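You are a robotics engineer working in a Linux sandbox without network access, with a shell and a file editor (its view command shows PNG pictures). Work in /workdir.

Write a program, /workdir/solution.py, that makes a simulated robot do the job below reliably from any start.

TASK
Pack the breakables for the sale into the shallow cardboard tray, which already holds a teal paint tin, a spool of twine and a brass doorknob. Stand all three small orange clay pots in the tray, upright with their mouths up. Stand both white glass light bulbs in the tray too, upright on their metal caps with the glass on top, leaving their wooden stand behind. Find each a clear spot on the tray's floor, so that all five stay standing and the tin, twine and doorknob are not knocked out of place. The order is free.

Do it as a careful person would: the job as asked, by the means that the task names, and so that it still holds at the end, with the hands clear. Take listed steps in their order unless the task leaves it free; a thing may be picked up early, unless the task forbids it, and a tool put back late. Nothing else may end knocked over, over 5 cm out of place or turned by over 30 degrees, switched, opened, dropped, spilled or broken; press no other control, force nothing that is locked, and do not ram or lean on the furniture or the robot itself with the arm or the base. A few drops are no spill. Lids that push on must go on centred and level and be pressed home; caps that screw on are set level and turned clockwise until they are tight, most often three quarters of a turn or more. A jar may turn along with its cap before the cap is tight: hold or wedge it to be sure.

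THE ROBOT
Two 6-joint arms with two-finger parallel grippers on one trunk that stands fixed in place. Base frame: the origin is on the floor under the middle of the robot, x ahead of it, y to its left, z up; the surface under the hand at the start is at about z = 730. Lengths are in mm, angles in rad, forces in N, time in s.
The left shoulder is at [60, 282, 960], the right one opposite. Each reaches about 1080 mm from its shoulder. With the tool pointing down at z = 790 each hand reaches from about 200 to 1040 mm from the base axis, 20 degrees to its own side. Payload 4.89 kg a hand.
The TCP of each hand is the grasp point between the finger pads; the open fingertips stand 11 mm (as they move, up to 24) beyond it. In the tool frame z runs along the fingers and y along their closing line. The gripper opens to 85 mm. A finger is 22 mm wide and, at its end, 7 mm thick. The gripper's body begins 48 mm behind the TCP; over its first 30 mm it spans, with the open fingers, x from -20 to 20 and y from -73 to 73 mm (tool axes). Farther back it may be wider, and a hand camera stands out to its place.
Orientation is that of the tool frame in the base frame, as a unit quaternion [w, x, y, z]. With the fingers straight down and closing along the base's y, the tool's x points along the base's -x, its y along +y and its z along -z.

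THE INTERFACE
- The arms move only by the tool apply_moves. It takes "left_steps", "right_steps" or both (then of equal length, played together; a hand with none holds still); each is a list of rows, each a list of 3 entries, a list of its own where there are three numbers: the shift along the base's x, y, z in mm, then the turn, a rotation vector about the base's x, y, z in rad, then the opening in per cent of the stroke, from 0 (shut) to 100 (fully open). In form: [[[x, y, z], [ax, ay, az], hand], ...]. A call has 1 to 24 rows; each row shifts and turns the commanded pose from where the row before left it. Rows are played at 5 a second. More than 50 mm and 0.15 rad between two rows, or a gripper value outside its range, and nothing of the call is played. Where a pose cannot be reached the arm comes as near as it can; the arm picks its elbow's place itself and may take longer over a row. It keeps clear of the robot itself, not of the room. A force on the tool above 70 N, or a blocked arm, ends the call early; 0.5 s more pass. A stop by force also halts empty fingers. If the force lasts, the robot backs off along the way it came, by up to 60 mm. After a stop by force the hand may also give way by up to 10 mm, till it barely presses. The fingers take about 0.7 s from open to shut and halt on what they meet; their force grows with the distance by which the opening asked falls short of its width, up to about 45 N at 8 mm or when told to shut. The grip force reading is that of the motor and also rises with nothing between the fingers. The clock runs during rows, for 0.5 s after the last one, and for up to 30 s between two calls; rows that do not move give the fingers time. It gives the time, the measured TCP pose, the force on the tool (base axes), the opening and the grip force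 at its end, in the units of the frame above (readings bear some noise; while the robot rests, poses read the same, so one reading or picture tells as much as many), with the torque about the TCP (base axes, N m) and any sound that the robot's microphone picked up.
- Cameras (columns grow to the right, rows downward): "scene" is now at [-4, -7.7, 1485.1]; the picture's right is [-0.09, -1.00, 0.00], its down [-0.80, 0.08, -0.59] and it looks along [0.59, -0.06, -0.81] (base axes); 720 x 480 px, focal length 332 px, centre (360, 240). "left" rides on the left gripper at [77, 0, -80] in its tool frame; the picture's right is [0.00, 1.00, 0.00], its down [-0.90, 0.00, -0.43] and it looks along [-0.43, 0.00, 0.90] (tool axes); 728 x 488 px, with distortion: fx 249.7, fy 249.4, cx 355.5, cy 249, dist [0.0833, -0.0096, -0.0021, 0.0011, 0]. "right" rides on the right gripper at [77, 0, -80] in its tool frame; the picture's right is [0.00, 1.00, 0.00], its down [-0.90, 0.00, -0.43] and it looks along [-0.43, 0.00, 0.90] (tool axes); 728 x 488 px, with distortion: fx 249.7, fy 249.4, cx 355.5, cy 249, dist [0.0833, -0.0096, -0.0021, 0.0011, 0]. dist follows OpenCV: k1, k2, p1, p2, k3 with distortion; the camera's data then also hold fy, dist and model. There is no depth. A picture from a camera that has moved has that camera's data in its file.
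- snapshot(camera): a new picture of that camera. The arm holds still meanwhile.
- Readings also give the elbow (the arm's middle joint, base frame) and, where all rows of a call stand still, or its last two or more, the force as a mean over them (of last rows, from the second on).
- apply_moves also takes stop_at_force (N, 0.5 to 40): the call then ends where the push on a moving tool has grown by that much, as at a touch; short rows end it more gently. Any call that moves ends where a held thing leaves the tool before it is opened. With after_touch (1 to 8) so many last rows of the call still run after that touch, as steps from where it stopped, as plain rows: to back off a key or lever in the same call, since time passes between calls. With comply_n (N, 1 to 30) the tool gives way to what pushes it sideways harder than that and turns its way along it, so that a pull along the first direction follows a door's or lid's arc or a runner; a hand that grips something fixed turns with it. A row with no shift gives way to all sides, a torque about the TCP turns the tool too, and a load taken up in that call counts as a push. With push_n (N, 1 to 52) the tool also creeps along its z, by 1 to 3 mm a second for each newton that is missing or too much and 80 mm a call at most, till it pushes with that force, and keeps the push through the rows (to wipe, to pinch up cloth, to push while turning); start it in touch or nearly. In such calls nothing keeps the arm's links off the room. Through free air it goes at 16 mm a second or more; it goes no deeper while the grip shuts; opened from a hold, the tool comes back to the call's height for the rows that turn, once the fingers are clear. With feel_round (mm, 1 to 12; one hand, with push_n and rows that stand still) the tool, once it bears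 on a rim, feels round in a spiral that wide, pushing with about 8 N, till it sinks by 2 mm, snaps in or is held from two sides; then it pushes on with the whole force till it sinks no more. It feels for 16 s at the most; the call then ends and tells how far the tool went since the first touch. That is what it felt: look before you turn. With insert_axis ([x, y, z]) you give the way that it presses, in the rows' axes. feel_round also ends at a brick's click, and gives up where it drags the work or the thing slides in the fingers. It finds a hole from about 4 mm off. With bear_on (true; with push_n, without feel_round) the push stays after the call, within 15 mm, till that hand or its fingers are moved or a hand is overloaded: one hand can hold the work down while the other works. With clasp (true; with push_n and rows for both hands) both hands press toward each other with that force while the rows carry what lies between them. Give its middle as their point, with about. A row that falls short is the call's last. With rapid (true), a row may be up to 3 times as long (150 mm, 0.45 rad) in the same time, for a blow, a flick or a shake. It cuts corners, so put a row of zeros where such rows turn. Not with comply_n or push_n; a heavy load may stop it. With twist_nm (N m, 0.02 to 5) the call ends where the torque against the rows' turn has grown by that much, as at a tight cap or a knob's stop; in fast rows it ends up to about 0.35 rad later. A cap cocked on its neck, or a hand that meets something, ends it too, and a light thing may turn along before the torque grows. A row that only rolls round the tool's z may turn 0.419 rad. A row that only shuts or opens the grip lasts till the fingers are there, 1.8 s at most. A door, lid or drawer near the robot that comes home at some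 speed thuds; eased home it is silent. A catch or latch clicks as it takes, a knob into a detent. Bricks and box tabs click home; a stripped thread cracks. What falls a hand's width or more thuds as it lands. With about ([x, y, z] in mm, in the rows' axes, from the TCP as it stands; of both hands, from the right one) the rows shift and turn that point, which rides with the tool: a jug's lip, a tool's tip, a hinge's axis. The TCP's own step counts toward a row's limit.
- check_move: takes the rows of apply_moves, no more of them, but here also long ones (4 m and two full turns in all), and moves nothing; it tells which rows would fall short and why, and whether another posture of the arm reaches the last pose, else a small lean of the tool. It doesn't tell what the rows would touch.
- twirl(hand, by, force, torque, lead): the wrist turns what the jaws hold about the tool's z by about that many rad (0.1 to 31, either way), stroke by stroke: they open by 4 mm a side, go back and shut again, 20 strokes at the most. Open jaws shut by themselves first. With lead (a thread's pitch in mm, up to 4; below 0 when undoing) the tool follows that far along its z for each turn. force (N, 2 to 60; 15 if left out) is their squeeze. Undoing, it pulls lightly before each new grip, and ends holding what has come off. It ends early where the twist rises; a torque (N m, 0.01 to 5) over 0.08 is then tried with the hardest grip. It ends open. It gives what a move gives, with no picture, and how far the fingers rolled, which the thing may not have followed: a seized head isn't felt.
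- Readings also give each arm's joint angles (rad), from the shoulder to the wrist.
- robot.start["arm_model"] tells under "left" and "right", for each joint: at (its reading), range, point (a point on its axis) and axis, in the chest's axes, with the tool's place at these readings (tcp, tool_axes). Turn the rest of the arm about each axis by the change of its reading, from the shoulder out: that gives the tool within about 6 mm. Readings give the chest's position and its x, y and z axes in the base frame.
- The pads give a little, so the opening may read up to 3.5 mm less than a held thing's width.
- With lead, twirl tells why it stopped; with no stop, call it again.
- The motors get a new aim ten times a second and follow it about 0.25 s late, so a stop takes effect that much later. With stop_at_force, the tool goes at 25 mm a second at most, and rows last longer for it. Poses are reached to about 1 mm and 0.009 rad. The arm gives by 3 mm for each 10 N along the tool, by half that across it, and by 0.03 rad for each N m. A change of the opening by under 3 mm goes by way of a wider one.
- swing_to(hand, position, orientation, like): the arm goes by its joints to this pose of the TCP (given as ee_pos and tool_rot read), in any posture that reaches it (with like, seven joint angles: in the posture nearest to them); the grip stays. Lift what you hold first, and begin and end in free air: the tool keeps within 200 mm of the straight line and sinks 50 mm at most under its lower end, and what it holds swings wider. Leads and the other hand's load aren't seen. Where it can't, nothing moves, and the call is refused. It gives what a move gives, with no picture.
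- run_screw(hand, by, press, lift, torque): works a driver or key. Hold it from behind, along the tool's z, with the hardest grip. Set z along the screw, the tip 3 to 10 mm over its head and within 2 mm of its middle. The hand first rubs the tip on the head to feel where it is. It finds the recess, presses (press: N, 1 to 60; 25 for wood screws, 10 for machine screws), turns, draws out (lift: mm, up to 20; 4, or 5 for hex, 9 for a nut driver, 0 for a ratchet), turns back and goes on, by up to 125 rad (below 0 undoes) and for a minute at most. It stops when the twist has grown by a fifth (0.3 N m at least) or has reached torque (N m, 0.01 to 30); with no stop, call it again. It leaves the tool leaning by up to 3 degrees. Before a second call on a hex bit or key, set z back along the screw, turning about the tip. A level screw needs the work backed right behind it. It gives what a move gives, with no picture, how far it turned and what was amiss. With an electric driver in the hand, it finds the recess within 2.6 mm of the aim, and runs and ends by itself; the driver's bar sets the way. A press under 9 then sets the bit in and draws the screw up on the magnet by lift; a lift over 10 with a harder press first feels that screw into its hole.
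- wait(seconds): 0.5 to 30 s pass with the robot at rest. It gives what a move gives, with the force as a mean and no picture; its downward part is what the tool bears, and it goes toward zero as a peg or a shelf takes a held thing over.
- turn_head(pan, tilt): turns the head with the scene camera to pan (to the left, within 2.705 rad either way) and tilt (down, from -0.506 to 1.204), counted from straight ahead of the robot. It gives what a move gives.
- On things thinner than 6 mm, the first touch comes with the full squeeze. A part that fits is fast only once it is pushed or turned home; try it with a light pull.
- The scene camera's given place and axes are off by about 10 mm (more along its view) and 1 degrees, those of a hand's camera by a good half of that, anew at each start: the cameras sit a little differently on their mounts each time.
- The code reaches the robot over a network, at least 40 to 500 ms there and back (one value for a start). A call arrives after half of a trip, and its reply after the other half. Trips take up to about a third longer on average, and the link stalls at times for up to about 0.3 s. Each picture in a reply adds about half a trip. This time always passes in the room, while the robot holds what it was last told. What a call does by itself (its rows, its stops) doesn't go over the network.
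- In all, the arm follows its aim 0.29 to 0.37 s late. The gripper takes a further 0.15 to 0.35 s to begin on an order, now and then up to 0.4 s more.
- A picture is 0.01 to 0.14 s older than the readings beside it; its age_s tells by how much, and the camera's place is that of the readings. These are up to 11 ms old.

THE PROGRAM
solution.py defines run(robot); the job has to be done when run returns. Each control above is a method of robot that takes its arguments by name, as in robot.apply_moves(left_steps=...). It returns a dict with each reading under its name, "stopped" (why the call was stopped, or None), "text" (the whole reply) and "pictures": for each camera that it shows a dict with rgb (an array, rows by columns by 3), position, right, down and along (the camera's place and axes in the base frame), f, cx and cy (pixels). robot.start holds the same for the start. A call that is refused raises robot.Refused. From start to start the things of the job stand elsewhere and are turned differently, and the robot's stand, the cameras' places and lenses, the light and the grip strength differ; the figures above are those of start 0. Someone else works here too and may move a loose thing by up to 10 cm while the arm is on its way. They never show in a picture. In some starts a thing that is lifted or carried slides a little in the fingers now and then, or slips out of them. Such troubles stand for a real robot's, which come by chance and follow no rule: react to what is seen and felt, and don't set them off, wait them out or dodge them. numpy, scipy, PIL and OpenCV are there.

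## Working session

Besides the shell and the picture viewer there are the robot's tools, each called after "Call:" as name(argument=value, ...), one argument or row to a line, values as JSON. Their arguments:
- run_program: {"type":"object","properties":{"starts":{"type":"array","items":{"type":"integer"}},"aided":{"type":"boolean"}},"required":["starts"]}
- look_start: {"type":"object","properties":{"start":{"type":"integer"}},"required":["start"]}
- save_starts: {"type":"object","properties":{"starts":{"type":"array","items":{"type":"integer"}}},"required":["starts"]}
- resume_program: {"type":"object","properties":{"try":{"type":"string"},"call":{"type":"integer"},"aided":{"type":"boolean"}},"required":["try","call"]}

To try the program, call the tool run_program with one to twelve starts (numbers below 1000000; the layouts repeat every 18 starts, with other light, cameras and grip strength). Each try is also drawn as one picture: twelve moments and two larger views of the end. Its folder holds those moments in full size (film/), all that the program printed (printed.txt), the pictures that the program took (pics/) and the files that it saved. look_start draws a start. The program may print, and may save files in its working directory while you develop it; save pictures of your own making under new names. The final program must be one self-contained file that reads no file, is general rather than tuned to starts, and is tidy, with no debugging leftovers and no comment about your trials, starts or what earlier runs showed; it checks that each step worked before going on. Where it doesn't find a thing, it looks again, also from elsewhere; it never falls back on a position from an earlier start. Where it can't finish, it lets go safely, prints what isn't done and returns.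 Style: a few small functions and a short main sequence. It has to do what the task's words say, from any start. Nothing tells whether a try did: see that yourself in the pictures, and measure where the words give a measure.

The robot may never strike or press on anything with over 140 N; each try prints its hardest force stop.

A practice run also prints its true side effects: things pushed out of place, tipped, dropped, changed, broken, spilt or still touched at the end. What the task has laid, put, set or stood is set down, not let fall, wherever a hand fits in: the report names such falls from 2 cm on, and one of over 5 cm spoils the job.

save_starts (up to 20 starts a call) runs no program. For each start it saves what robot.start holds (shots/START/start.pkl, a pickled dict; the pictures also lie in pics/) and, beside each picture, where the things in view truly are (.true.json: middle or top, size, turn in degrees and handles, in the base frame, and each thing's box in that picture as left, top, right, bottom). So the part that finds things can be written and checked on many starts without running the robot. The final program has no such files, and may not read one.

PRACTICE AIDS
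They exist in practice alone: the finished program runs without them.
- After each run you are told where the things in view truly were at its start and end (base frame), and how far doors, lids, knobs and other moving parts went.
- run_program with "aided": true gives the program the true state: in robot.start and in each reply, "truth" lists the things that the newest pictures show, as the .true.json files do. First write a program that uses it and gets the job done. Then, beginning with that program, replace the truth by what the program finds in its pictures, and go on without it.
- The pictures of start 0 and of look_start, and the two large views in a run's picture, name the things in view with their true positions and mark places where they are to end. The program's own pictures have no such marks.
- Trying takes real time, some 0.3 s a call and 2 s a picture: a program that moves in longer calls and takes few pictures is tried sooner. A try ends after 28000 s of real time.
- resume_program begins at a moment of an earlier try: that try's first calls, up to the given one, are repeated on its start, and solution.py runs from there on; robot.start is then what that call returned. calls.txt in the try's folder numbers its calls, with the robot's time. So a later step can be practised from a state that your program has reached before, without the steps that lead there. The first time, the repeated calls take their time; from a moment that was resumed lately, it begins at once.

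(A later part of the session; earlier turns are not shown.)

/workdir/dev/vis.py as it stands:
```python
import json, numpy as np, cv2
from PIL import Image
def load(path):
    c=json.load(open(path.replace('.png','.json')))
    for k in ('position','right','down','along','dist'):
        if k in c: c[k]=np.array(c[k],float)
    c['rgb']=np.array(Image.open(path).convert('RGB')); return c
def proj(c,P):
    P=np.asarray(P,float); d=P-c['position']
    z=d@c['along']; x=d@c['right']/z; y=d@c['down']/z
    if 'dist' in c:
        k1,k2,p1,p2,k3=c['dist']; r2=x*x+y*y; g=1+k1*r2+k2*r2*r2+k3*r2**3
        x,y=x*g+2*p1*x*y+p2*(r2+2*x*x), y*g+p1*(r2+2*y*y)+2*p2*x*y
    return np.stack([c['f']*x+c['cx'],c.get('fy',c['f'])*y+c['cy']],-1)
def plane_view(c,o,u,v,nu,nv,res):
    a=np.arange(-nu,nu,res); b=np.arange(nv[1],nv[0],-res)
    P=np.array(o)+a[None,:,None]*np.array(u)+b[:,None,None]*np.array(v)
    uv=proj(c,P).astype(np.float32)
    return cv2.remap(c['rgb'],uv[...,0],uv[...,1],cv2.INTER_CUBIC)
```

```bash
cd /workdir; cat dev/sol.py
```

```text
"""Stand three clay pots and two light bulbs on clear spots of the cardboard tray.

Lengths are in mm and places in the robot's base frame; angles are in degrees.
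"""
import itertools
from collections import namedtuple
from dataclasses import dataclass, replace

import cv2
import numpy as np
from scipy import ndimage, optimize
from scipy.spatial.transform import Rotation

UP = np.array([0.0, 0.0, 1.0])
TABLE = 730.0
FLOOR, RIM = TABLE + 4, TABLE + 55  # of the tray
TRAY = np.array([115.0, 175.0])  # half of its inside
CRUISE = TABLE + 210  # an empty hand clears everything at this height
WANTED = {"pot": 3, "bulb": 2}
PROFILES = {  # (height, radius) along each thing's axis; of a bulb only the glass
    "pot": [(0, 26), (56, 37), (56, 42), (71, 42)],
    "bulb": [(27, 12), (42, 15), (78, 30.5), (101, 21), (109, 1)],
    "tin": [(0, 43), (90, 43), (90, 45), (99, 45)],
    "twine": [(0, 35), (60, 35)],
    "knob": [(0, 25), (6, 25), (10, 10), (28, 10), (42, 25), (54, 22), (60, 5)],
}
MIDDLE = {"pot": 45, "bulb": 78, "tin": 80, "twine": 50, "knob": 45}
SURVEY = [  # of the left hand, mirrored for the right: place, heading, lean
    ((520, 280, 950), -55, -10),
    ((500, 440, 950), 45, 5),
    ((520, 440, 1030), 0, -10),
]
SWEEP = [(x, y) for x in (900, 650, 400) for y in (0, 350, -350)] + [(x, y) for x in (650, 400) for y in (650, -650)]


class Stuck(Exception):
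    """The job cannot go on."""


# ---------------------------------------------------------------- geometry

def unit(vector):
    return vector / np.linalg.norm(vector, axis=-1, keepdims=True)


def about(axis, degrees):
    return Rotation.from_euler(axis, degrees, degrees=True).as_matrix()


def pointing(heading=0, lean=0):
    """Tool axes with the fingers down, leaning towards the heading."""
    return about("z", heading) @ about("y", -lean) @ np.diag([-1.0, 1.0, -1.0])


def frame_along(axis):
    """The level frame, tipped the shortest way to have its z along axis."""
    return Rotation.align_vectors([axis], [UP])[0].as_matrix()


def grid(centre, half, z, step):
    x, y = (c + step * np.arange(-(h // step), h // step + 1) for c, h in zip(centre, np.broadcast_to(half, 2)))
    return np.stack(np.broadcast_arrays(x[:, None], y[None, :], float(z)), -1)


def hand_parts(width):
    """Points that fill the pads, knuckles, palm, body and camera, in the tool frame."""
    inner, tip = width / 2, 24 - 13 * (width / 85) ** 2
    boxes = [
        ((-11, 11), (inner, inner + 10), (tip - 38, tip)),
        ((-11, 11), (-inner - 10, -inner), (tip - 38, tip)),
        ((-16, 16), (-inner - 30, inner + 30), (-50, tip - 46)),
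        ((-20, 20), (-73, 73), (-78, -48)),
        ((-53, 37), (-45, 45), (-200, -82)),
        ((60, 100), (-16, 16), (-120, -80)),
    ]
    fill = lambda low, high: np.linspace(low, high, min(int((high - low) / 8) + 2, 12))
    return [np.array(list(itertools.product(*(fill(*side) for side in box)))) for box in boxes]


@dataclass(eq=False)
class Thing:
    kind: str
    foot: np.ndarray
    axis: np.ndarray
    score: float = 0.0

    @property
    def middle(self):
        return self.foot + MIDDLE[self.kind] * self.axis

    @property
    def upright(self):
        return self.axis[2] > 0.98

    @property
    def lowest(self):
        return min(self.rings()[..., 2].min(), self.foot[2])

    def rings(self):
        height, radius = np.array(PROFILES[self.kind], float).T[:, :, None, None]
        angle = np.linspace(0, 2 * np.pi, 32, endpoint=False)
        circle = np.column_stack([np.cos(angle), np.sin(angle)]) @ frame_along(self.axis).T[:2]
        return self.foot + height * self.axis + radius * circle

    def distance(self, points):
        """About how far the points lie outside the thing."""
        height, radius = np.array(PROFILES[self.kind], float).T
        along = (points - self.foot) @ self.axis
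        out = np.linalg.norm(points - self.foot - along[..., None] * self.axis, axis=-1)
        return np.maximum(out - np.interp(along, height, radius), np.maximum(-along, along - height[-1]))

    def outline(self, eye):
        """Points round the silhouette as it is seen from eye, and their outward normals."""
        rays = self.rings() - eye
        sight = rays.mean((0, 1))
        plane = frame_along(unit(sight)).T[:2]
        flat = rays @ plane.T * (sight @ sight / (rays @ sight))[..., None]
        mask = np.zeros((400, 400), np.uint8)
        for pair in zip(flat, flat[1:]):
            cv2.fillConvexPoly(mask, cv2.convexHull(np.int32(np.vstack(pair) * 16 + 1600.5)), 1, shift=3)
        border = max(cv2.findContours(mask, cv2.RETR_EXTERNAL, cv2.CHAIN_APPROX_NONE)[0], key=len)[:, 0]
        border = ndimage.gaussian_filter1d((border - 200) / 2, 3, axis=0, mode="wrap")
        normals = unit(np.roll(border, -2, 0) - np.roll(border, 2, 0))[:, ::-1] * [-1, 1]
        some = np.linspace(0, len(border), 64, endpoint=False).astype(int)
        return eye + sight + border[some] @ plane, normals[some] @ plane


@dataclass
class Tray:
    centre: np.ndarray
    yaw: float
    score: float

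    def outside(self, points):
        """How far the points lie outside the inner faces of the walls."""
        return (np.abs((points - self.centre) @ about("z", self.yaw))[..., :2] - TRAY).max(-1)

    def distance(self, points):
        return np.maximum(np.abs(self.outside(points) - 2) - 3, points[..., 2] - RIM)


# ------------------------------------------------------------------ seeing

def ramp(value, zero, one):
    return np.clip((value - zero) / (one - zero), 0, 1)


def colour_maps(rgb):
    """How much each pixel looks like each thing, with the light's colour taken out."""
    red, green, blue = np.log(cv2.GaussianBlur(rgb.astype(np.float32), (0, 0), 0.7) + 6).transpose(2, 0, 1)
    bright = green > np.percentile(green, 70)
    a, b, light = (c - np.median(c[bright]) for c in (red - green, green - blue, green))
    return {
        "pot": ramp(a - b / 2, 0.12, 0.29) * ramp(a - b / 2, 0.9, 0.6) * ramp(b, -0.05, 0.08),
        "bulb": 4 * ramp(light - np.maximum(2 * a + 3 * b, -3 * (a + b + 0.4)), -1.3, 0.8),
        "tin": ramp(-a - b, -0.1, 0.25),
        "twine": ramp(b - 1.2 * a, 0.04, 0.18) * ramp(b - a, 0.7, 0.45),
        "knob": ramp(b - a, 0.35, 0.7),
        "rim": light - a - b,
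        "light": light,
    }


class View:
    """A picture as colour maps, with its camera corrected by mount (a shift and a turn)."""

    def __init__(self, picture, mount=np.zeros(6), hidden=()):
        self.picture = picture
        self.seat(mount)
        self.maps = colour_maps(np.asarray(picture["rgb"]))
        for part, image in itertools.product(hidden, self.maps.values()):
            cv2.fillConvexPoly(image, cv2.convexHull(self.pixels(part).astype(np.int32)), np.nan)

    def seat(self, mount):
        axes = np.column_stack([self.picture[key] for key in ("right", "down", "along")])
        self.eye = self.picture["position"] + axes @ mount[:3]
        self.axes = axes @ Rotation.from_rotvec(mount[3:]).as_matrix()

    def pixels(self, points):
        lens = self.picture
        local = (points - self.eye) @ self.axes
        x, y = (np.clip(local[..., k] / np.maximum(local[..., 2], 1e-3), -2, 2) for k in (0, 1))
        k1, k2, p1, p2, k3 = lens.get("dist", np.zeros(5))
        r2 = np.minimum(x * x + y * y, 4)
        gain = 1 + r2 * (k1 + r2 * (k2 + r2 * k3))
        u = lens["f"] * (x * gain + 2 * p1 * x * y + p2 * (r2 + 2 * x * x)) + lens["cx"]
        v = lens.get("fy", lens["f"]) * (y * gain + 2 * p2 * x * y + p1 * (r2 + 2 * y * y)) + lens["cy"]
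        return np.stack([u, v], -1).astype(np.float32)

    def sample(self, name, points):
        """A map's values at the points; NaN where they are not in view."""
        return cv2.remap(self.maps[name], self.pixels(points), None, cv2.INTER_LINEAR, borderValue=np.nan)


def seen_mean(values):
    return np.nansum(values, 0) / np.maximum(np.isfinite(values).sum(0), 1)


def table_matches(first, second):
    """Pairs of places where the two views put the same patch of the table."""
    plane = grid((first.eye + second.eye)[:2] / 2, 400, TABLE, 1)
    images = [np.nan_to_num(view.sample("light", plane)) for view in (first, second)]
    one, other = (np.clip(cv2.GaussianBlur(i, (0, 0), 1.5) - cv2.GaussianBlur(i, (0, 0), 10), -0.25, 0.25) for i in images)
    peak = lambda m: (m[0] - m[2]) / (2 * (m[0] - 2 * m[1] + m[2]) - 1e-9)
    pairs = []
    for r, c in itertools.product(range(50, 750, 25), repeat=2):
        patch = one[r - 20:r + 21, c - 20:c + 21]
        if patch.std() > 0.015:
            match = cv2.matchTemplate(other[r - 48:r + 49, c - 48:c + 49], patch, cv2.TM_CCOEFF_NORMED)
            i, j = np.unravel_index(match.argmax(), match.shape)
            if match[i, j] > 0.75 and 0 < i < 56 and 0 < j < 56:
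                shift = [i - 28 + peak(match[i - 1:i + 2, j]), j - 28 + peak(match[i, j - 1:j + 2]), 0]
                pairs.append([plane[r, c], plane[r, c] + shift])
    return np.reshape(pairs, (-1, 2, 3))


def calibrate(views):
    """Find the mount that makes one camera's views agree on the table's grain, and apply it."""
    sights = []
    for pair in itertools.combinations(views, 2):
        places = table_matches(*pair)
        sights.append([(view, (places[:, k] - view.eye) @ view.axes) for k, view in enumerate(pair)])

    def on_table(view, rays):
        rays = rays @ view.axes.T
        return (view.eye + rays * (TABLE - view.eye[2]) / rays[:, 2:])[:, :2].ravel()

    def misfit(mount):
        for view in views:
            view.seat(mount)
        return np.concatenate([on_table(*a) - on_table(*b) for a, b in sights] + [mount / scale / 20])

    mount, scale = np.zeros(6), np.repeat([1, 0.002], 3)
    for tolerance in (4, 1.5, 0.5):
        mount = optimize.least_squares(misfit, mount, loss="cauchy", f_scale=tolerance, x_scale=scale).x
    misfit(mount)
    return mount


def find_tray(views, centre, span, step, yaws):
    """The rectangle within span of centre that best follows the inner edge of a light rim."""
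    found = []
    for yaw in yaws:
        plane = grid((0, 0), TRAY + span + 9, RIM, step) @ about("z", yaw).T + [*centre[:2], 0]
        maps, score = np.array([view.sample("rim", plane) for view in views]), 0
        for axis, sign in itertools.product((0, 1), (1, -1)):
            at = lambda image, mm: np.roll(image, -sign * round(mm / step), axis - 2)
            edge = seen_mean(np.tanh(3 * (at(maps, 3) - at(maps, -3))))
            score += at(ndimage.uniform_filter1d(edge, int(2 * TRAY[1 - axis] / step) | 1, 1 - axis), TRAY[axis]) / 4
        score[np.linalg.norm(plane[..., :2] - centre[:2], axis=-1) > span] = -1
        found.append(Tray(plane.reshape(-1, 3)[score.argmax()], yaw, score.max()))
    return max(found, key=lambda tray: tray.score)


def agreement(views, thing, shifts=np.zeros((1, 3)), blur=1.8):
    """For each shift of the thing, the share of its outline that runs along a border of its colour."""
    total = seen = 0
    for view in views:
        points, normals = thing.outline(view.eye)
        reach = normals * max(blur, np.linalg.norm(thing.middle - view.eye) / 170)
        inner, outer = (view.sample(thing.kind, points + side + shifts[:, None]) for side in (-reach, reach))
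        total = total + np.nansum(np.tanh(2 * (inner - outer)), 1) / len(points)
        seen = seen + np.isfinite(inner - outer).mean(1)
    return total / np.maximum(seen, 0.75 * min(len(views), 2))


def slide(views, thing, stages=((33, 3), (4, 1), (1, 0.25))):
    """The thing, shifted on its level to where it agrees best with the views."""
    for span, step in stages:
        shifts = grid((0, 0), span, 0, step).reshape(-1, 3)
        scores = agreement(views, thing, shifts)
        thing = replace(thing, foot=thing.foot + shifts[scores.argmax()], score=scores.max())
    return thing


def polish(views, thing):
    """The thing, shifted and tipped freely to where it agrees best with the views."""
    def moved(change):
        axis = unit(frame_along(thing.axis) @ [*change[3:] / 50, 1])
        return Thing(thing.kind, thing.middle + change[:3] - MIDDLE[thing.kind] * axis, axis)

    change = np.zeros(5)
    for blur in (5, 1.8):
        simplex = change + 1.5 * blur * np.eye(6, 5)
        best = optimize.minimize(lambda c: -agreement(views, moved(c), blur=blur)[0], change, method="Nelder-Mead",
                                 options={"initial_simplex": simplex, "xatol": 0.3, "fatol": 0.002})
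        change = best.x
    return replace(moved(change), score=-best.fun)


def tumbled(views, kind, point):
    """The best fit near point of a thing that may lie, lean or stand in any way."""
    shifts = np.vstack([grid((0, 0), 20, z, 5).reshape(-1, 3) for z in range(0, 61, 12)])
    tries = []
    for tilt, count in ((0, 1), (28, 8), (55, 14), (80, 18), (180, 1)):
        for heading in np.arange(count) * 360 / count:
            axis = about("z", heading) @ about("y", tilt) @ UP
            thing = Thing(kind, point - MIDDLE[kind] * axis, axis)
            thing.foot += (TABLE + 2 - thing.lowest) * UP
            scores = agreement(views, thing, shifts, blur=5)
            tries.append(replace(thing, foot=thing.foot + shifts[scores.argmax()], score=scores.max()))
    tries.sort(key=lambda thing: -thing.score)
    return max((polish(views, thing) for thing in tries[:3]), key=lambda thing: thing.score)


def blobs(views, kind, centre, half, z, count):
    """The places at height z that stand out most in the thing's colour."""
    plane = grid(centre[:2], half, z, 4)
    mean = seen_mean(np.array([view.sample(kind, plane) for view in views])).astype(np.float32)
    blob = cv2.GaussianBlur(mean, (0, 0), 4.5) - cv2.GaussianBlur(mean, (0, 0), 10)
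    peaks = (blob == ndimage.maximum_filter(blob, 9)) & (blob > 0.03)
    return plane[peaks][np.argsort(-blob[peaks])[:count]]


# ------------------------------------------------------------------ moving

class Arm:
    def __init__(self, robot, side):
        self.robot, self.side = robot, side
        self.sign = 1 if side == "left" else -1
        self.mount, self.opening = np.zeros(6), 85.0
        self.read(robot.start)

    def read(self, reply):
        w, x, y, z = reply[self.side + "_tool_rot"]
        self.turn = Rotation.from_quat([x, y, z, w]).as_matrix()
        self.place = np.array(reply[self.side + "_ee_pos"], float)
        self.width = reply[self.side + "_width"]

    def heading_to(self, point):
        return np.degrees(np.arctan2(point[1] - 300 * self.sign, point[0] - 60))

    def row(self, start, end, parts=1):
        spin = Rotation.from_matrix(end[1] @ start[1].T).as_rotvec()
        return [((end[0] - start[0]) / parts).tolist(), (spin / parts).tolist(), self.opening / 0.85]

    def play(self, rows, **options):
        for first in range(0, len(rows), 24):
            reply = self.robot.apply_moves(**{self.side + "_steps": rows[first:first + 24]}, **options)
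            self.read(reply)
            if reply["stopped"]:
                return False
        return True

    def move(self, place, turn=None, step=45, **options):
        """Go straight to a pose; False if something stopped the hand on its way."""
        start, end = (self.place, self.turn), (np.asarray(place, float), self.turn if turn is None else turn)
        shift, spin, _ = self.row(start, end)
        parts = int(max(np.linalg.norm(shift) / step, np.linalg.norm(spin) / 0.14)) + 1
        return self.play([self.row(start, end, parts)] * parts, **options)

    def grip(self, opening):
        self.opening = opening
        return self.play([[[0, 0, 0], [0, 0, 0], opening / 0.85]] * 2)

    def reaches(self, poses):
        poses = [(self.place, self.turn), *poses]
        rows = [self.row(*pair) for pair in zip(poses, poses[1:])]
        try:
            return "every row is in reach" in self.robot.check_move(**{self.side + "_steps": rows})["text"]
        except self.robot.Refused:
            return False

    def rise(self, z=CRUISE):
        return self.place[2] > z - 5 or self.move([*self.place[:2], z])

    def travel(self, place, turn):
        """Take the empty hand to a pose over the top of everything."""
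        if not (self.rise() and self.move([*place[:2], max(place[2], CRUISE)], turn) and self.move(place, turn)):
            raise Stuck(f"the {self.side} arm was stopped on its way")

    def park(self):
        self.travel(np.array([480, 480 * self.sign, 1020]), pointing())

    def look(self):
        self.grip(self.opening)
        picture = self.robot.snapshot(camera=self.side)["pictures"][self.side]
        parts = [(part - part.mean(0)) * 1.25 + part.mean(0) for part in hand_parts(self.width)[:4]]
        return View(picture, self.mount, [self.place + part @ self.turn.T for part in parts])

    def study(self, point, distance=350):
        """Two views of a point from above, from either side of it."""
        heading = self.heading_to(point)
        slant = np.clip((np.linalg.norm(point[:2] - [60, 300 * self.sign]) - 620) / 6, 0, 45)
        heading, views = heading if slant else 0, []
        turn = pointing(heading, slant - 10)
        eye = point - distance * pointing(heading, slant)[:, 2]
        self.opening = 85
        for side in (80 * self.sign, -80 * self.sign):
            self.travel(eye + turn @ [-77, side, 80], turn)
            views.append(self.look())
        return views


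# ------------------------------------------------------------------ knowing

class Bench:
    """The two arms, and what is known of the tray and the things."""

    def __init__(self, robot):
        self.robot = robot
        self.arms = [Arm(robot, "left"), Arm(robot, "right")]
        self.busy, self.tray, self.things, self.lost = None, None, [], None

    def use(self, arm):
        if self.busy not in (None, arm):
            self.busy.park()
        self.busy = arm
        return arm

    def nearest_arm(self, point):
        return self.use(self.busy if self.busy and abs(point[1]) < 150 else self.arms[int(point[1] < 0)])

    def in_tray(self, thing):
        return self.tray.outside(thing.middle) < 0

    def packed(self, thing):
        return self.in_tray(thing) and thing.upright

    def count(self, kind):
        return sum(thing.kind == kind for thing in self.things)

    def level(self, kind, point):
        return FLOOR if self.tray.outside(point) < 0 else TABLE + 8 * (kind == "bulb")

    def update(self, views, centre, half):
        """Replace what is known of the pots and bulbs in an area by what the views show."""
        for kind, wanted in WANTED.items():
            old = [t for t in self.things if t.kind == kind and (abs(t.middle - centre)[:2] < half).all()]
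            self.things = [thing for thing in self.things if thing not in old]
            points = [t.middle for t in old] + list(blobs(views, kind, centre, half, TABLE + MIDDLE[kind], 12))
            found = [slide(views, Thing(kind, np.array([*p[:2], self.level(kind, p)]), UP)) for p in points]
            LOG("update", kind, ' '.join('%.2f %s' % (t.score, t.foot.round()) for t in sorted(found, key=lambda t: -t.score)[:7]))
            for thing in sorted(found, key=lambda t: -t.score):
                alone = all(other.distance(thing.middle) > 10 for other in self.things)
                if thing.score > 0.65 and alone and self.count(kind) < wanted:
                    self.things.append(thing)
            for point in points[:len(old) + 3] * (kind == self.lost):
                if self.count(kind) < wanted and all(other.distance(point) > 0 for other in self.things):
                    thing = tumbled(views, kind, point)
                    LOG("tumbled", kind, thing.score, thing.foot + 35.5 * thing.axis, np.degrees(np.arccos(thing.axis[2])), thing.axis, thing.lowest)
                    if thing.score > 0.65 and all(other.distance(thing.middle) > 10 for other in self.things):
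                        self.things.append(thing)

    def inspect(self):
        """Look into the tray from above, and note its place and all that is in it."""
        views = self.nearest_arm(self.tray.centre).study(self.tray.centre)
        rough = find_tray(views, self.tray.centre, 120, 3, self.tray.yaw + np.arange(-12, 13, 3))
        self.tray = find_tray(views, rough.centre, 6, 1, rough.yaw + np.arange(-2, 2.1, 0.5))
        LOG("tray", self.tray)
        if self.tray.score < 0.45:
            raise Stuck("the tray is not found")
        self.things = [thing for thing in self.things if thing.kind in WANTED]
        for kind in ("tin", "knob", "twine"):
            points = blobs(views, kind, self.tray.centre, TRAY, FLOOR + MIDDLE[kind], 4)
            found = [slide(views, Thing(kind, np.array([*p[:2], FLOOR]), UP)) for p in points]
            self.things += sorted(found, key=lambda t: -t.score)[:1]
            LOG(self.things[-1])
        self.update(views, self.tray.centre, np.array([150, 220]))

    def missing(self):
        return [kind for kind, wanted in WANTED.items() if self.count(kind) < wanted]

    def search(self):
        """Look over the table, part by part, till every pot and bulb is accounted for."""
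        for x, y in SWEEP:
            if self.missing():
                point = np.array([x, y, RIM])
                self.update(self.nearest_arm(point).study(point), point, np.array([170, 230]))

    def survey(self):
        """Calibrate the hand cameras and find the tray and the breakables."""
        views = []
        for arm in self.arms:
            own = []
            for (x, y, z), heading, lean in SURVEY:
                arm.travel(np.array([x, y * arm.sign, z]), pointing(heading * arm.sign, lean))
                own.append(arm.look())
            arm.mount = calibrate(own)
            LOG("mount", arm.mount)
            views += own
        scene = View(self.robot.snapshot(camera="scene")["pictures"]["scene"])
        self.tray = find_tray([scene], np.array([550, 0]), 300, 3, np.arange(-45, 46, 3))
        LOG("rough", self.tray)
        self.update(views, np.array([700, 0, TABLE]), np.array([450, 700]))


# ----------------------------------------------------------------- planning

Grasp = namedtuple("Grasp", "point turn wide shut held cost")  # in the frame of the upright thing
GRASPS = {
    "pot": [Grasp((0, 34.5 * side, 65), about("x", -10 * side) @ pointing(), 26, 0, 2, 0) for side in (1, -1)]
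    + [Grasp((0, 0, 63), pointing(0, lean), 85, 62, 68, 12) for lean in (35, 48)],
    "bulb": [Grasp((0, 0, 73), pointing(0, lean), 73, 49, 53, abs(lean - 32)) for lean in (32, 40)],
}


def lay_out(tray, things, count):
    """Spots for count more things that leave the widest gaps all round."""
    axes = about("z", tray.yaw)
    taken = np.array([np.r_[((t.middle - tray.centre) @ axes)[:2], max(r for _, r in PROFILES[t.kind])] for t in things])
    first, second = np.triu_indices(count, 1)

    def gaps(flat):
        spots = flat.reshape(-1, 2)
        return np.concatenate([
            (TRAY - 38 - spots).ravel(), (TRAY - 38 + spots).ravel(),
            (np.linalg.norm(spots[:, None] - taken[:, :2], axis=-1) - taken[:, 2] - 42).ravel(),
            np.linalg.norm(spots[first] - spots[second], axis=-1) - 84])

    rule = {"type": "ineq", "fun": lambda v: gaps(v[1:]) - v[0]}
    starts = np.random.default_rng(0).uniform(-TRAY + 40, TRAY - 40, (30, count, 2))
    tries = [optimize.minimize(lambda v: -v[0], np.r_[0, s.ravel()], constraints=rule).x[1:] for s in starts]
    best = max(tries, key=lambda flat: gaps(flat).min())
    LOG("layout", best.round(), gaps(best).min())
    return [tray.centre + axes @ [x, y, FLOOR - RIM] for x, y in best.reshape(-1, 2)]


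def choose_spot(bench, thing):
    """Bulbs take the far spots, where the leaning hand passes over the pots; the rest go by nearness."""
    settled = [t for t in bench.things if bench.in_tray(t) and t is not thing and (t.upright or t.kind not in WANTED)]
    pots, bulbs = (n - sum(t.kind == kind for t in settled) for kind, n in WANTED.items())
    spots = sorted(lay_out(bench.tray, settled, pots + bulbs), key=lambda spot: spot[0])
    return min(spots[:pots] if thing.kind == "pot" else spots[pots:], key=lambda s: np.linalg.norm(s - thing.foot))


def hand_poses(bench, arm, thing, grasp, ignore):
    """Poses that grasp the thing from all round its axis, as (cost, place, turn), best first."""
    hand = np.vstack(hand_parts(grasp.wide))
    hand = np.vstack([hand, hand[:200] - [0, 0, 30]])
    others = [t for t in bench.things if t is not ignore and np.linalg.norm(t.middle - thing.middle) < 250]
    far = np.linalg.norm(thing.foot[:2] - [60, 300 * arm.sign]) > 750
    easiest = pointing(arm.heading_to(thing.foot) * far, 30 * far)
    poses = []
    for spin in range(0, 360, 10):
        frame = frame_along(thing.axis) @ about("z", spin)
        place, turn = thing.foot + frame @ grasp.point, frame @ grasp.turn
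        points = place + hand @ turn.T
        room = min(points[:, 2].min() - FLOOR, *(t.distance(points).min() for t in [bench.tray, *others]))
        twist = np.degrees(Rotation.from_matrix(turn @ easiest.T).magnitude())
        if room > 0:
            poses.append((twist / 15 - min(room, 10), place, turn))
    return sorted(poses, key=lambda pose: pose[0])


def plan(bench, thing, spot):
    """An arm, a grasp, and the hand's poses for taking the thing and for standing it on the spot."""
    for arm in sorted(bench.arms, key=lambda arm: -arm.sign * (thing.foot[1] + spot[1] / 2)):
        options = []
        for grasp in GRASPS[thing.kind]:
            takes = hand_poses(bench, arm, thing, grasp, thing)
            puts = hand_poses(bench, arm, Thing(thing.kind, spot, UP), grasp, thing)
            options += [(grasp.cost + t[0] + p[0], grasp, t[1:], p[1:]) for t in takes[:5] for p in puts[:2]]
        for cost, grasp, take, put in sorted(options, key=lambda option: option[0])[:15]:
            over = lambda pose: (np.array([*pose[0][:2], CRUISE]), pose[1])
            if bench.use(arm).reaches([over(take), take, over(take), over(put), put]):
                LOG("plan", arm.side, cost, grasp.point, take[0], put[0], Rotation.from_matrix(take[1] @ pointing().T).as_euler("ZYX", True), Rotation.from_matrix(put[1] @ pointing().T).as_euler("ZYX", True))
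                return arm, grasp, take, put
    return None


# ------------------------------------------------------------------ handling

def back_off(arm):
    arm.move(arm.place - 55 * arm.turn[:, 2], step=15)
    arm.rise()


def pick(arm, thing, grasp, place, turn):
    """Come close, check that the thing is still there, and close the fingers on it."""
    arm.opening = grasp.wide
    arm.travel(place - (60 if thing.kind == "pot" else 75) * turn[:, 2], turn)
    seen = slide([arm.look()], thing, ((12, 2), (2, 0.5)))
    shift = seen.foot - thing.foot
    LOG("confirm", seen.score, shift)
    if seen.score < 0.45 or np.linalg.norm(shift) > 7:
        return False
    if arm.move(place + shift, turn, step=5, stop_at_force=4) and arm.grip(grasp.shut) and arm.width > grasp.held:
        return True
    arm.grip(grasp.wide)
    back_off(arm)
    return False


def carry(bench, arm, thing, grasp, place, turn):
    """Lift the held thing just clear of all on its way and bring it over the place."""
    way = np.linspace(thing.foot, place, 30)
    passed = [t for t in bench.things if t is not thing and np.linalg.norm((way - t.middle)[:, :2], axis=1).min() < 110]
    z = max([TABLE + 65] + [t.rings()[..., 2].max() for t in passed]) + 18 + grasp.point[2]
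    return (arm.move(arm.place + 30 * UP, step=10) and arm.rise(z)
            and arm.move([*place[:2], z], turn) and arm.width > grasp.held)


def set_down(arm, grasp, place, turn):
    """Lower the held thing till it touches; let go only if that is at the expected height."""
    arm.look()
    if arm.move(place + 10 * UP, turn, step=5, stop_at_force=3):
        arm.move(place - 10 * UP, turn, step=2, stop_at_force=2)
    LOG("down", arm.place - place, arm.width)
    if arm.width > grasp.held and arm.place[2] > place[2] + 14:
        raise Stuck("the spot is not clear")
    arm.grip(grasp.wide)
    back_off(arm)


def pack(bench, thing):
    spot = choose_spot(bench, thing)
    way = plan(bench, thing, spot)
    if way is None:
        raise Stuck(f"no way to take the {thing.kind}")
    arm, grasp, take, put = way
    bench.lost = thing.kind
    if pick(arm, thing, grasp, *take) and carry(bench, arm, thing, grasp, *put):
        bench.things.remove(thing)
        set_down(arm, grasp, *put)
    else:
        LOG("failed", arm.place, arm.width)
        point = np.array([*arm.place[:2], RIM])
        bench.things.remove(thing)
        bench.update(arm.study(point), point, np.array([150, 220]))


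def run(robot):
    bench = Bench(robot)
    try:
        bench.survey()
        for _ in range(14):
            bench.inspect()
            bench.search()
            left = [t for t in bench.things if t.kind in WANTED and not bench.packed(t)]
            if bench.missing():
                raise Stuck("missing")
            if not left:
                break
            pack(bench, min(left, key=lambda t: (t.kind != "pot", t.foot[1] * (1 if t.kind == "pot" else -1))))
    except Stuck as reason:
        print("Not done:", reason)
```

```bash
cd /workdir; cat dev/spy.py; cat dev/mk.sh; cat dev/l.sh; cat dev/rv.py; ls runs | tail -20
```

```text
# ---- development wrapper
import json as _json, time as _time
np.set_printoptions(precision=2, suppress=True, linewidth=250)
def LOG(*a):
    with open('log.txt', 'a') as f: print(*a, file=f)
class Spy:
    def __init__(s, r): s.r = r; s.start = r.start; s.Refused = r.Refused; s.meta = []; s.last = dict(r.start); s.n = 0
    def __getattr__(s, name):
        def call(**k):
            r = getattr(s.r, name)(**k); s.n += 1
            if name == 'snapshot':
                c = k['camera']
                s.meta.append(dict(cam=c, n=s.n, truth=r.get('truth'), read={a: b for a, b in s.last.items() if a.startswith(c) and 'steps' not in a}))
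                _json.dump(s.meta, open('meta.json', 'w')); LOG('  #%d snap' % s.n, c)
            elif name == 'check_move':
                if 'every row is in reach' not in r['text']: LOG('  #%d check' % s.n, r['text'][:200].replace('\n', ' '))
            else:
                s.last = r; c = 'left' if 'left_steps' in k else 'right'
                tr = [(o['name'][-4:], o['centre'], o['tilt']) for o in r.get('truth') or [] if o['name'] in ('clay pot', 'light bulb') and 'centre' in o]
                LOG('  #%d t%.1f' % (s.n, r['time']), c, r[c + '_ee_pos'], 'w', r[c + '_width'], 'F', r[c + '_contact_force'], 'g', r[c + '_gripper_force'], 'STOP ' + r['stopped'][:60] if r['stopped'] else '', r.get('sound', '') or '', '|', tr if tr else '')
            return r
        return call
_run = run
def run(robot):
    t = _time.process_time()
    _run(Spy(robot))
    print('cpu %.0f' % (_time.process_time() - t))
#!/bin/bash
cd /workdir; cat dev/sol.py "$@" dev/spy.py > solution.py; python3 -c "import ast;ast.parse(open('solution.py').read())"
#!/bin/bash
# short log
grep -v ' snap ' $1/log.txt | grep -v '^Thing\|^mount\|^rough' | awk '!/^  #[0-9]+ t/ || /STOP/' | sed 's/Tray(centre=array//; s/np.float64//g; s/|.*//' | cut -c1-${2:-170}
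import sys,time,pickle,os,glob,json; sys.path.insert(0,'/workdir/dev')
import sol; from sol import *
from vis import load
from PIL import Image
sol.LOG=lambda *a: None
np.set_printoptions(precision=2, suppress=True, linewidth=220)
NM={'pot':'clay pot','bulb':'light bulb','tin':'enamel tin','twine':'twine spool','knob':'brass doorknob'}
class Fake:
    def __init__(s,m): s.m=m; s.start=m['read']
    def apply_moves(s,**k): return dict(s.m['read'],stopped=None)
    def snapshot(s,camera): return {'pictures':{camera:load(s.m['file'])}}
def meta(d):
    M=json.load(open(d+'/meta.json'))
    files=[f for f in sorted(glob.glob(d+'/pics/*.png'),key=lambda f:int(os.path.basename(f).split('_')[0])) if not os.path.basename(f).startswith('000_')]
    for m,f in zip(M,files[-len(M):]): m['file']=f
    return M
def view(m,mounts={}):
    if m['cam']=='scene': return View(load(m['file']))
    a=Arm(Fake(m),m['cam']); a.mount=mounts.get(m['cam'],np.zeros(6)); return a.look()
def mounts(d):
    f=d+'/mounts.pkl'
    if not os.path.exists(f):
        M=meta(d); pickle.dump({c:calibrate([view(m) for m in M if m['cam']==c][:len(SURVEY)]) for c in ('left','right')},open(f,'wb'))
    return pickle.load(open(f,'rb'))
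def true(m,kind): return [o for o in m['truth'] or [] if o['name']==NM[kind] and 'centre' in o]
def show(v,things=(),crop=None):
    im=np.array(v.picture['rgb']); h=np.isnan(v.maps['light']); im[h]=im[h]//2+np.array([0,0,90],np.uint8)
    for t in things:
        for p in v.pixels(t.outline(v.eye)[0]): cv2.circle(im,tuple(np.round(p).astype(int)),1,(0,255,0),-1)
    return im[::-1,::-1] if 'dist' in v.picture else cv2.resize(im,(728,488))
def sheet(ims,cols,out='/workdir/v.png',scale=1):
    ims=[cv2.resize(i,None,fx=scale,fy=scale,interpolation=cv2.INTER_AREA) for i in ims]; ims+=[ims[0]*0]*(-len(ims)%cols)
    Image.fromarray(np.vstack([np.hstack(ims[i:i+cols]) for i in range(0,len(ims),cols)])).save(out)
007_start7
007_start8
008_start20
009_start20
009_start21
009_start22
009_start23
010_start20
011_start21
011_start22
011_start23
011_start24
011_start25
011_start26
011_start27
011_start28
011_start29
011_start30
011_start31
011_start32
```

```bash
cd /workdir; dev/l.sh runs/011_start32 200; echo; tail -30 runs/011_start30/log.txt | cut -c1-330
```

```text
update pot 0.96 [ 504. -442.  730.] 0.95 [446. 383. 730.] 0.94 [584. 538. 730.] 0.94 [584. 538. 730.] 0.12 [ 763. -397.  730.] 0.12 [ 694. -320.  730.] 0.12 [929. 337. 730.]
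update bulb 0.44 [652. 194. 738.] 0.42 [657.  36. 738.] 0.40 [ 585. -100.  734.] 0.36 [696.  72. 738.] 0.35 [ 714. -528.  738.] 0.33 [ 762. -417.  738.] 0.29 [636. 220. 738.]
tray ([527.,  -1., 785.]), yaw=(0.0), score=(0.6925535330540707))
update pot 0.07 [ 688. -243.  730.]
update bulb 0.48 [662. 130. 738.] 0.43 [ 524. -236.  738.] 0.41 [ 579. -134.  734.] 0.38 [374. 100. 738.] 0.38 [371.  42. 738.] 0.38 [372. -50. 738.] 0.36 [598. 194. 738.]
update pot 0.09 [ 826. -244.  730.]
update bulb 0.96 [949. 118. 738.] 0.89 [950.  39. 738.] 0.46 [ 947. -235.  738.] 0.45 [1030. -180.  738.] 0.41 [1052.   44.  738.] 0.40 [740.  -4. 738.] 0.40 [1022. -126.  738.]
layout [-62.  26. -11. -59.  62.   9. -36. 122.  62. 108.] 15.08622472451816
plan right -18.666666666666668 (0, 34.5, 65) [ 504.25 -408.    795.  ] [516.14 -25.18 799.  ] [  0.   0. -10.] [  0.   0. -10.]
confirm 0.9636258397783551 [0.  0.5 0. ]
  #51 t66.7 right [504.7, -362.5, 915.3] w 0.1 F [0.3, -1.4, 0.4] g 16.6 STOP stopped in row 3 (right hand): the held thing left the tool;  
failed [ 504.7 -362.5  915.3] 0.1
update pot 0.30 [ 519. -449.  730.]
tumbled pot 0.9423856735229492 [ 508.   -458.38  760.67] 82.08271564656005 [ 0.01 -0.99  0.14] 721.897645519512
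update bulb 0.53 [ 614. -111.  734.] 0.43 [ 637. -488.  738.] 0.41 [ 372. -134.  738.] 0.40 [ 653. -218.  738.] 0.36 [ 570. -459.  738.] 0.33 [ 524. -278.  738.] 0.33 [ 650. -602.  738.]
tray ([527.,  -1., 785.]), yaw=(0.0), score=(0.7141151164824494))
update pot 
update bulb 0.43 [ 526. -235.  738.] 0.41 [377. -49. 738.] 0.40 [ 578. -133.  734.] 0.40 [ 392. -160.  738.] 0.39 [660. 111. 738.] 0.39 [376. 102. 738.] 0.36 [374.  41. 738.]
layout [-62.  26. -12. -60.  62.   7. -36. 122.  62. 106.] 15.178147922875908
plan right -14.457435382558032 (0, 34.5, 65) [ 508.85 -482.84  798.9 ] [515.21 -26.1  799.  ] [ 0.71  0.81 72.08] [  0.   0. -10.]
confirm 0.6248376028878349 [0.5 3.5 0. ]
  #82 t116.5 right [516.5, -24.7, 797.8] w 4.0 F [0.3, -1.1, -0.9] g 18.0 STOP stopped in row 9 (right hand): the force on the tool changed  
down [ 1.29  1.4  -1.2 ] 4.0
tray ([527.,  -1., 785.]), yaw=(0.0), score=(0.7275822454806812))
update pot 0.87 [516. -60. 734.] 0.08 [ 690. -256.  730.]
update bulb 0.42 [ 578. -133.  734.] 0.42 [ 392. -160.  738.] 0.42 [376. -49. 738.] 0.41 [ 526. -235.  738.] 0.39 [660. 112. 738.] 0.39 [376. 109. 738.] 0.38 [376.  43. 738.]
layout [-36. 122.  62. 108.  62.   9. -62.  26.] 15.088885285094932
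plan left -18.666666666666668 (0, -34.5, 65) [446.25 348.25 795.  ] [490.77  86.41 799.  ] [ 0.  0. 10.] [ 0.  0. 10.]
confirm 0.9629076548985073 [0. 0. 0.]
  #109 t156.7 left [488.5, 84.8, 800.9] w 8.4 F [0.1, 0.0, -1.9] g 20.6 STOP stopped in row 6 (left hand): the force on the tool changed   
down [-2.27 -1.61  1.9 ] 8.4
tray ([526.,   0., 785.]), yaw=(0.0), score=(0.8424804268841471))
update pot 0.91 [516. -58. 734.] 0.91 [516. -58. 734.] 0.84 [489. 119. 734.] 0.83 [489. 118. 734.]
update bulb 0.52 [661. 131. 738.] 0.41 [ 391. -157.  738.] 0.39 [ 578. -133.  734.] 0.37 [374. -67. 738.] 0.37 [374. 150. 738.] 0.37 [658. -68. 738.] 0.36 [372.  63. 738.]
layout [ 63.   7.  63. 105. -63.  24.] 14.083387550257932
plan left -17.844139625019345 (0, -34.5, 65) [583.75 503.75 795.  ] [451.28  -8.33 799.  ] [ 0.  0. 10.] [-20.   0.  10.]
confirm 0.9621947439093339 [0.  0.5 0. ]
  #134 t196.4 left [451.6, -8.8, 799.6] w 7.4 F [-1.6, 0.1, -0.2] g 20.7 STOP stopped in row 8 (left hand): the force on the tool changed   
down [ 0.32 -0.47  0.6 ] 7.4
tray ([526.,   1., 785.]), yaw=(0.0), score=(0.8499948785444539))
update pot 0.90 [516. -58. 734.] 0.90 [516. -58. 734.] 0.84 [462.  23. 734.] 0.79 [489. 119. 734.] 0.79 [489. 119. 734.] 0.78 [489. 119. 734.]
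update bulb 0.49 [660. 130. 738.] 0.40 [ 579. -134.  734.] 0.39 [ 390. -156.  738.] 0.38 [372.  64. 738.] 0.35 [373. 107. 738.] 0.35 [ 683. -112.  738.] 0.35 [ 683. -112.  738.]
layout [ 62.   9.  62. 108.] 15.218952567918791
plan left -15.968800251756507 (0, 0, 73) [949.  117.5 811. ] [587.78 109.44 807.  ] [-40. -32.   0.] [  0. -32.   0.]
confirm 0.6942254304885864 [2.5 1.5 0. ]
  #160 t235.9 left [588.8, 110.7, 808.3] w 58.8 F [-0.2, -0.3, 1.0] g 20.7 STOP stopped in row 6 (left hand): the force on the tool changed   
down [1.02 1.26 1.3 ] 58.8
tray ([526.,   0., 785.]), yaw=(0.0), score=(0.8521479327881127))
update pot 0.90 [516. -58. 734.] 0.89 [516. -58. 734.] 0.83 [462.  23. 734.] 0.83 [462.  23. 734.] 0.76 [489. 119. 734.] 0.75 [489. 119. 734.] 0.05 [648. 165. 734.]
update bulb 1.00 [586. 110. 734.] 0.53 [661. 131. 738.] 0.40 [ 579. -132.  734.] 0.40 [ 390. -156.  738.] 0.39 [373. -67. 738.] 0.36 [372.  64. 738.] 0.35 [374. 138. 738.]
layout [58. 19.] 19.03001182775877
plan left -17.490089066102612 (0, 0, 73) [950.5   38.75 811.  ] [583.97  18.99 807.  ] [-20. -32.   0.] [ 10. -32.   0.]
confirm 0.8439945578575134 [0. 1. 0.]
  #185 t274.9 left [584.7, 17.6, 805.2] w 58.4 F [0.1, -0.6, 0.5] g 16.8 STOP stopped in row 8 (left hand): the force on the tool changed   
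down [ 0.73 -1.39 -1.8 ] 58.4
tray ([526.,   0., 785.]), yaw=(0.0), score=(0.8533034822529866))
update pot 0.87 [516. -58. 734.] 0.86 [516. -58. 734.] 0.81 [462.  23. 734.] 0.81 [462.  23. 734.] 0.74 [490. 118. 734.] 0.73 [490. 118. 734.] 0.73 [490. 118. 734.]
update bulb 1.00 [585.  15. 734.] 1.00 [586. 111. 734.] 1.00 [586. 111. 734.] 0.49 [660. 130. 738.] 0.40 [ 579. -134.  734.] 0.39 [ 390. -156.  738.] 0.38 [372.  64. 738.]

  #61 t77.4 right [536.4, -182.7, 1042.3] w 85.3 F [-0.1, 0.0, 0.8] g 0.1   | [(' pot', [465.0, -161.0, 769.0], 0), (' pot', [365.0, 273.0, 765.0], 0), (' pot', [591.0, 468.0, 765.0], 0), ('bulb', [900.0, 20.0, 788.0], 0), ('bulb', [900.0, -60.0, 788.0], 0)]
  #62 snap right
  #63 t79.2 right [536.0, -21.9, 1043.3] w 85.3 F [-0.5, -0.2, -0.3] g 0.0   | [(' pot', [465.0, -161.0, 769.0], 0), (' pot', [365.0, 273.0, 765.0], 0), (' pot', [591.0, 468.0, 765.0], 0), ('bulb', [900.0, 20.0, 788.0], 0), ('bulb', [900.0, -60.0, 788.0], 0)]
  #64 t80.1 right [537.4, -23.4, 1042.3] w 85.3 F [-0.1, 0.0, -0.7] g 0.2   | [(' pot', [465.0, -161.0, 769.0], 0), (' pot', [365.0, 273.0, 765.0], 0), (' pot', [591.0, 468.0, 765.0], 0), ('bulb', [900.0, 20.0, 788.0], 0), ('bulb', [900.0, -60.0, 788.0], 0)]
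  #65 t81.2 right [537.4, -23.4, 1042.3] w 85.3 F [-0.6, -0.3, 0.2] g 0.1   | [(' pot', [465.0, -161.0, 769.0], 0), (' pot', [365.0, 273.0, 765.0], 0), (' pot', [591.0, 468.0, 765.0], 0), ('bulb', [900.0, 20.0, 788.0], 0), ('bulb', [900.0, -60.0, 788.0], 0)]
  #66 snap right
tray Tray(centre=array([ 475., -103.,  785.]), yaw=np.float64(0.0), score=np.float64(0.6839527382411641))
Thing(kind='tin', foot=array([ 542.25, -227.25,  734.  ]), axis=array([0., 0., 1.]), score=np.float64(0.7788108587265015))
Thing(kind='knob', foot=array([ 465.25, -242.75,  734.  ]), axis=array([0., 0., 1.]), score=np.float64(0.7107999324798584))
Thing(kind='twine', foot=array([ 396.75, -232.75,  734.  ]), axis=array([0., 0., 1.]), score=np.float64(0.42666053771972656))
update pot 0.93 [ 464. -164.  734.]
update bulb 0.46 [610.  30. 738.] 0.43 [324.  41. 738.] 0.40 [ 471. -334.  738.] 0.38 [ 339. -258.  738.] 0.37 [ 632. -213.  738.] 0.37 [ 527. -234.  734.] 0.36 [ 323. -319.  738.]
layout [ 62.   7. -37. 122. -62.  25.  62. 107.] 15.492477763269363
  #67 t85.1 right [478.5, -480.5, 1021.0] w 85.3 F [-0.7, 0.2, 0.0] g 0.1   | [(' pot', [465.0, -161.0, 769.0], 0), (' pot', [365.0, 273.0, 765.0], 0), (' pot', [591.0, 468.0, 765.0], 0), ('bulb', [900.0, 20.0, 788.0], 0), ('bulb', [900.0, -60.0, 788.0], 0)]
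  #68 t86.0 right [479.9, -479.7, 1019.5] w 85.3 F [0.0, -0.1, 1.2] g 0.1   | [(' pot', [465.0, -161.0, 769.0], 0), (' pot', [365.0, 273.0, 765.0], 0), (' pot', [591.0, 468.0, 765.0], 0), ('bulb', [900.0, 20.0, 788.0], 0), ('bulb', [900.0, -60.0, 788.0], 0)]
plan left -18.666666666666668 (0, -34.5, 65) [365.25 237.5  795.  ] [438.14 -15.99 799.  ] [ 0.  0. 10.] [ 0.  0. 10.]
  #70 t88.2 left [366.0, 227.2, 942.1] w 26.4 F [0.5, -0.4, 0.4] g 0.1   | [(' pot', [465.0, -161.0, 769.0], 0), (' pot', [365.0, 273.0, 765.0], 0), (' pot', [591.0, 468.0, 765.0], 0), ('bulb', [900.0, 20.0, 788.0], 0), ('bulb', [900.0, -60.0, 788.0], 0)]
  #71 t89.3 left [362.5, 227.4, 853.7] w 26.4 F [0.1, -0.1, 0.1] g 0.1   | [(' pot', [465.0, -161.0, 769.0], 0), (' pot', [365.0, 273.0, 765.0], 0), (' pot', [591.0, 468.0, 765.0], 0), ('bulb', [900.0, 20.0, 788.0], 0), ('bulb', [900.0, -60.0, 788.0], 0)]
  #72 t90.4 left [362.5, 227.4, 853.6] w 26.4 F [-0.3, 0.6, -0.5] g 0.0   | [(' pot', [465.0, -161.0, 769.0], 0), (' pot', [365.0, 273.0, 765.0], 0), (' pot', [591.0, 468.0, 765.0], 0), ('bulb', [900.0, 20.0, 788.0], 0), ('bulb', [900.0, -60.0, 788.0], 0)]
  #73 snap left
confirm 0.9616280295632103 [-1.   0.5  0. ]
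  #74 t93.6 left [365.8, 238.0, 793.3] w 26.4 F [0.5, 0.0, 0.0] g 0.0   | [(' pot', [465.0, -161.0, 769.0], 0), (' pot', [365.0, 273.0, 765.0], 0), (' pot', [591.0, 468.0, 765.0], 0), ('bulb', [900.0, 20.0, 788.0], 0), ('bulb', [900.0, -60.0, 788.0], 0)]
  #75 t95.1 left [365.9, 238.1, 793.5] w 7.0 F [1.2, -0.1, 1.6] g 26.8   | [(' pot', [465.0, -161.0, 769.0], 0), (' pot', [366.0, 272.0, 765.0], 0), (' pot', [591.0, 468.0, 765.0], 0), ('bulb', [900.0, 20.0, 788.0], 0), ('bulb', [900.0, -60.0, 788.0], 0)]
  #76 t96.6 left [365.4, 238.0, 823.7] w 7.0 F [0.0, 0.2, -1.4] g 26.6   | [(' pot', [465.0, -161.0, 769.0], 0), (' pot', [365.0, 272.0, 795.0], 1), (' pot', [591.0, 468.0, 765.0], 0), ('bulb', [900.0, 20.0, 788.0], 0), ('bulb', [900.0, -60.0, 788.0], 0)]
  #77 t97.7 left [365.2, 239.8, 880.1] w 7.0 F [0.3, -0.4, -1.6] g 26.9   | [(' pot', [465.0, -161.0, 769.0], 0), (' pot', [365.0, 274.0, 852.0], 1), (' pot', [591.0, 468.0, 765.0], 0), ('bulb', [900.0, 20.0, 788.0], 0), ('bulb', [900.0, -60.0, 788.0], 0)]
  #78 t99.7 left [437.4, -17.5, 876.6] w 4.6 F [1.0, -0.4, -0.4] g 23.8   | [(' pot', [465.0, -161.0, 769.0], 0), (' pot', [434.0, 18.0, 823.0], 5), (' pot', [591.0, 468.0, 765.0], 0), ('bulb', [900.0, 20.0, 788.0], 0), ('bulb', [900.0, -60.0, 788.0], 0)]
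  #79 t100.8 left [437.6, -17.2, 876.8] w 3.8 F [0.5, 0.1, -0.8] g 24.0   | [(' pot', [465.0, -161.0, 769.0], 0), (' pot', [434.0, 18.0, 823.0], 5), (' pot', [591.0, 468.0, 765.0], 0), ('bulb', [900.0, 20.0, 788.0], 0), ('bulb', [900.0, -60.0, 788.0], 0)]
  #80 snap left
  #81 t104.0 left [439.4, -16.7, 822.7] w 3.8 F [-0.7, 0.1, -0.9] g 23.9 STOP stopped in row 13 (left hand): the force on the tool changed  | [(' pot', [465.0, -161.0, 769.0], 0), (' pot', [436.0, 21.0, 771.0], 1), (' pot', [591.0, 468.0, 765.0], 0), ('bulb', [900.0, 20.0, 788.0], 0), ('bulb', [900.0, -60.0, 788.0], 0)]
down [ 1.26 -0.71 23.7 ] 3.8
```

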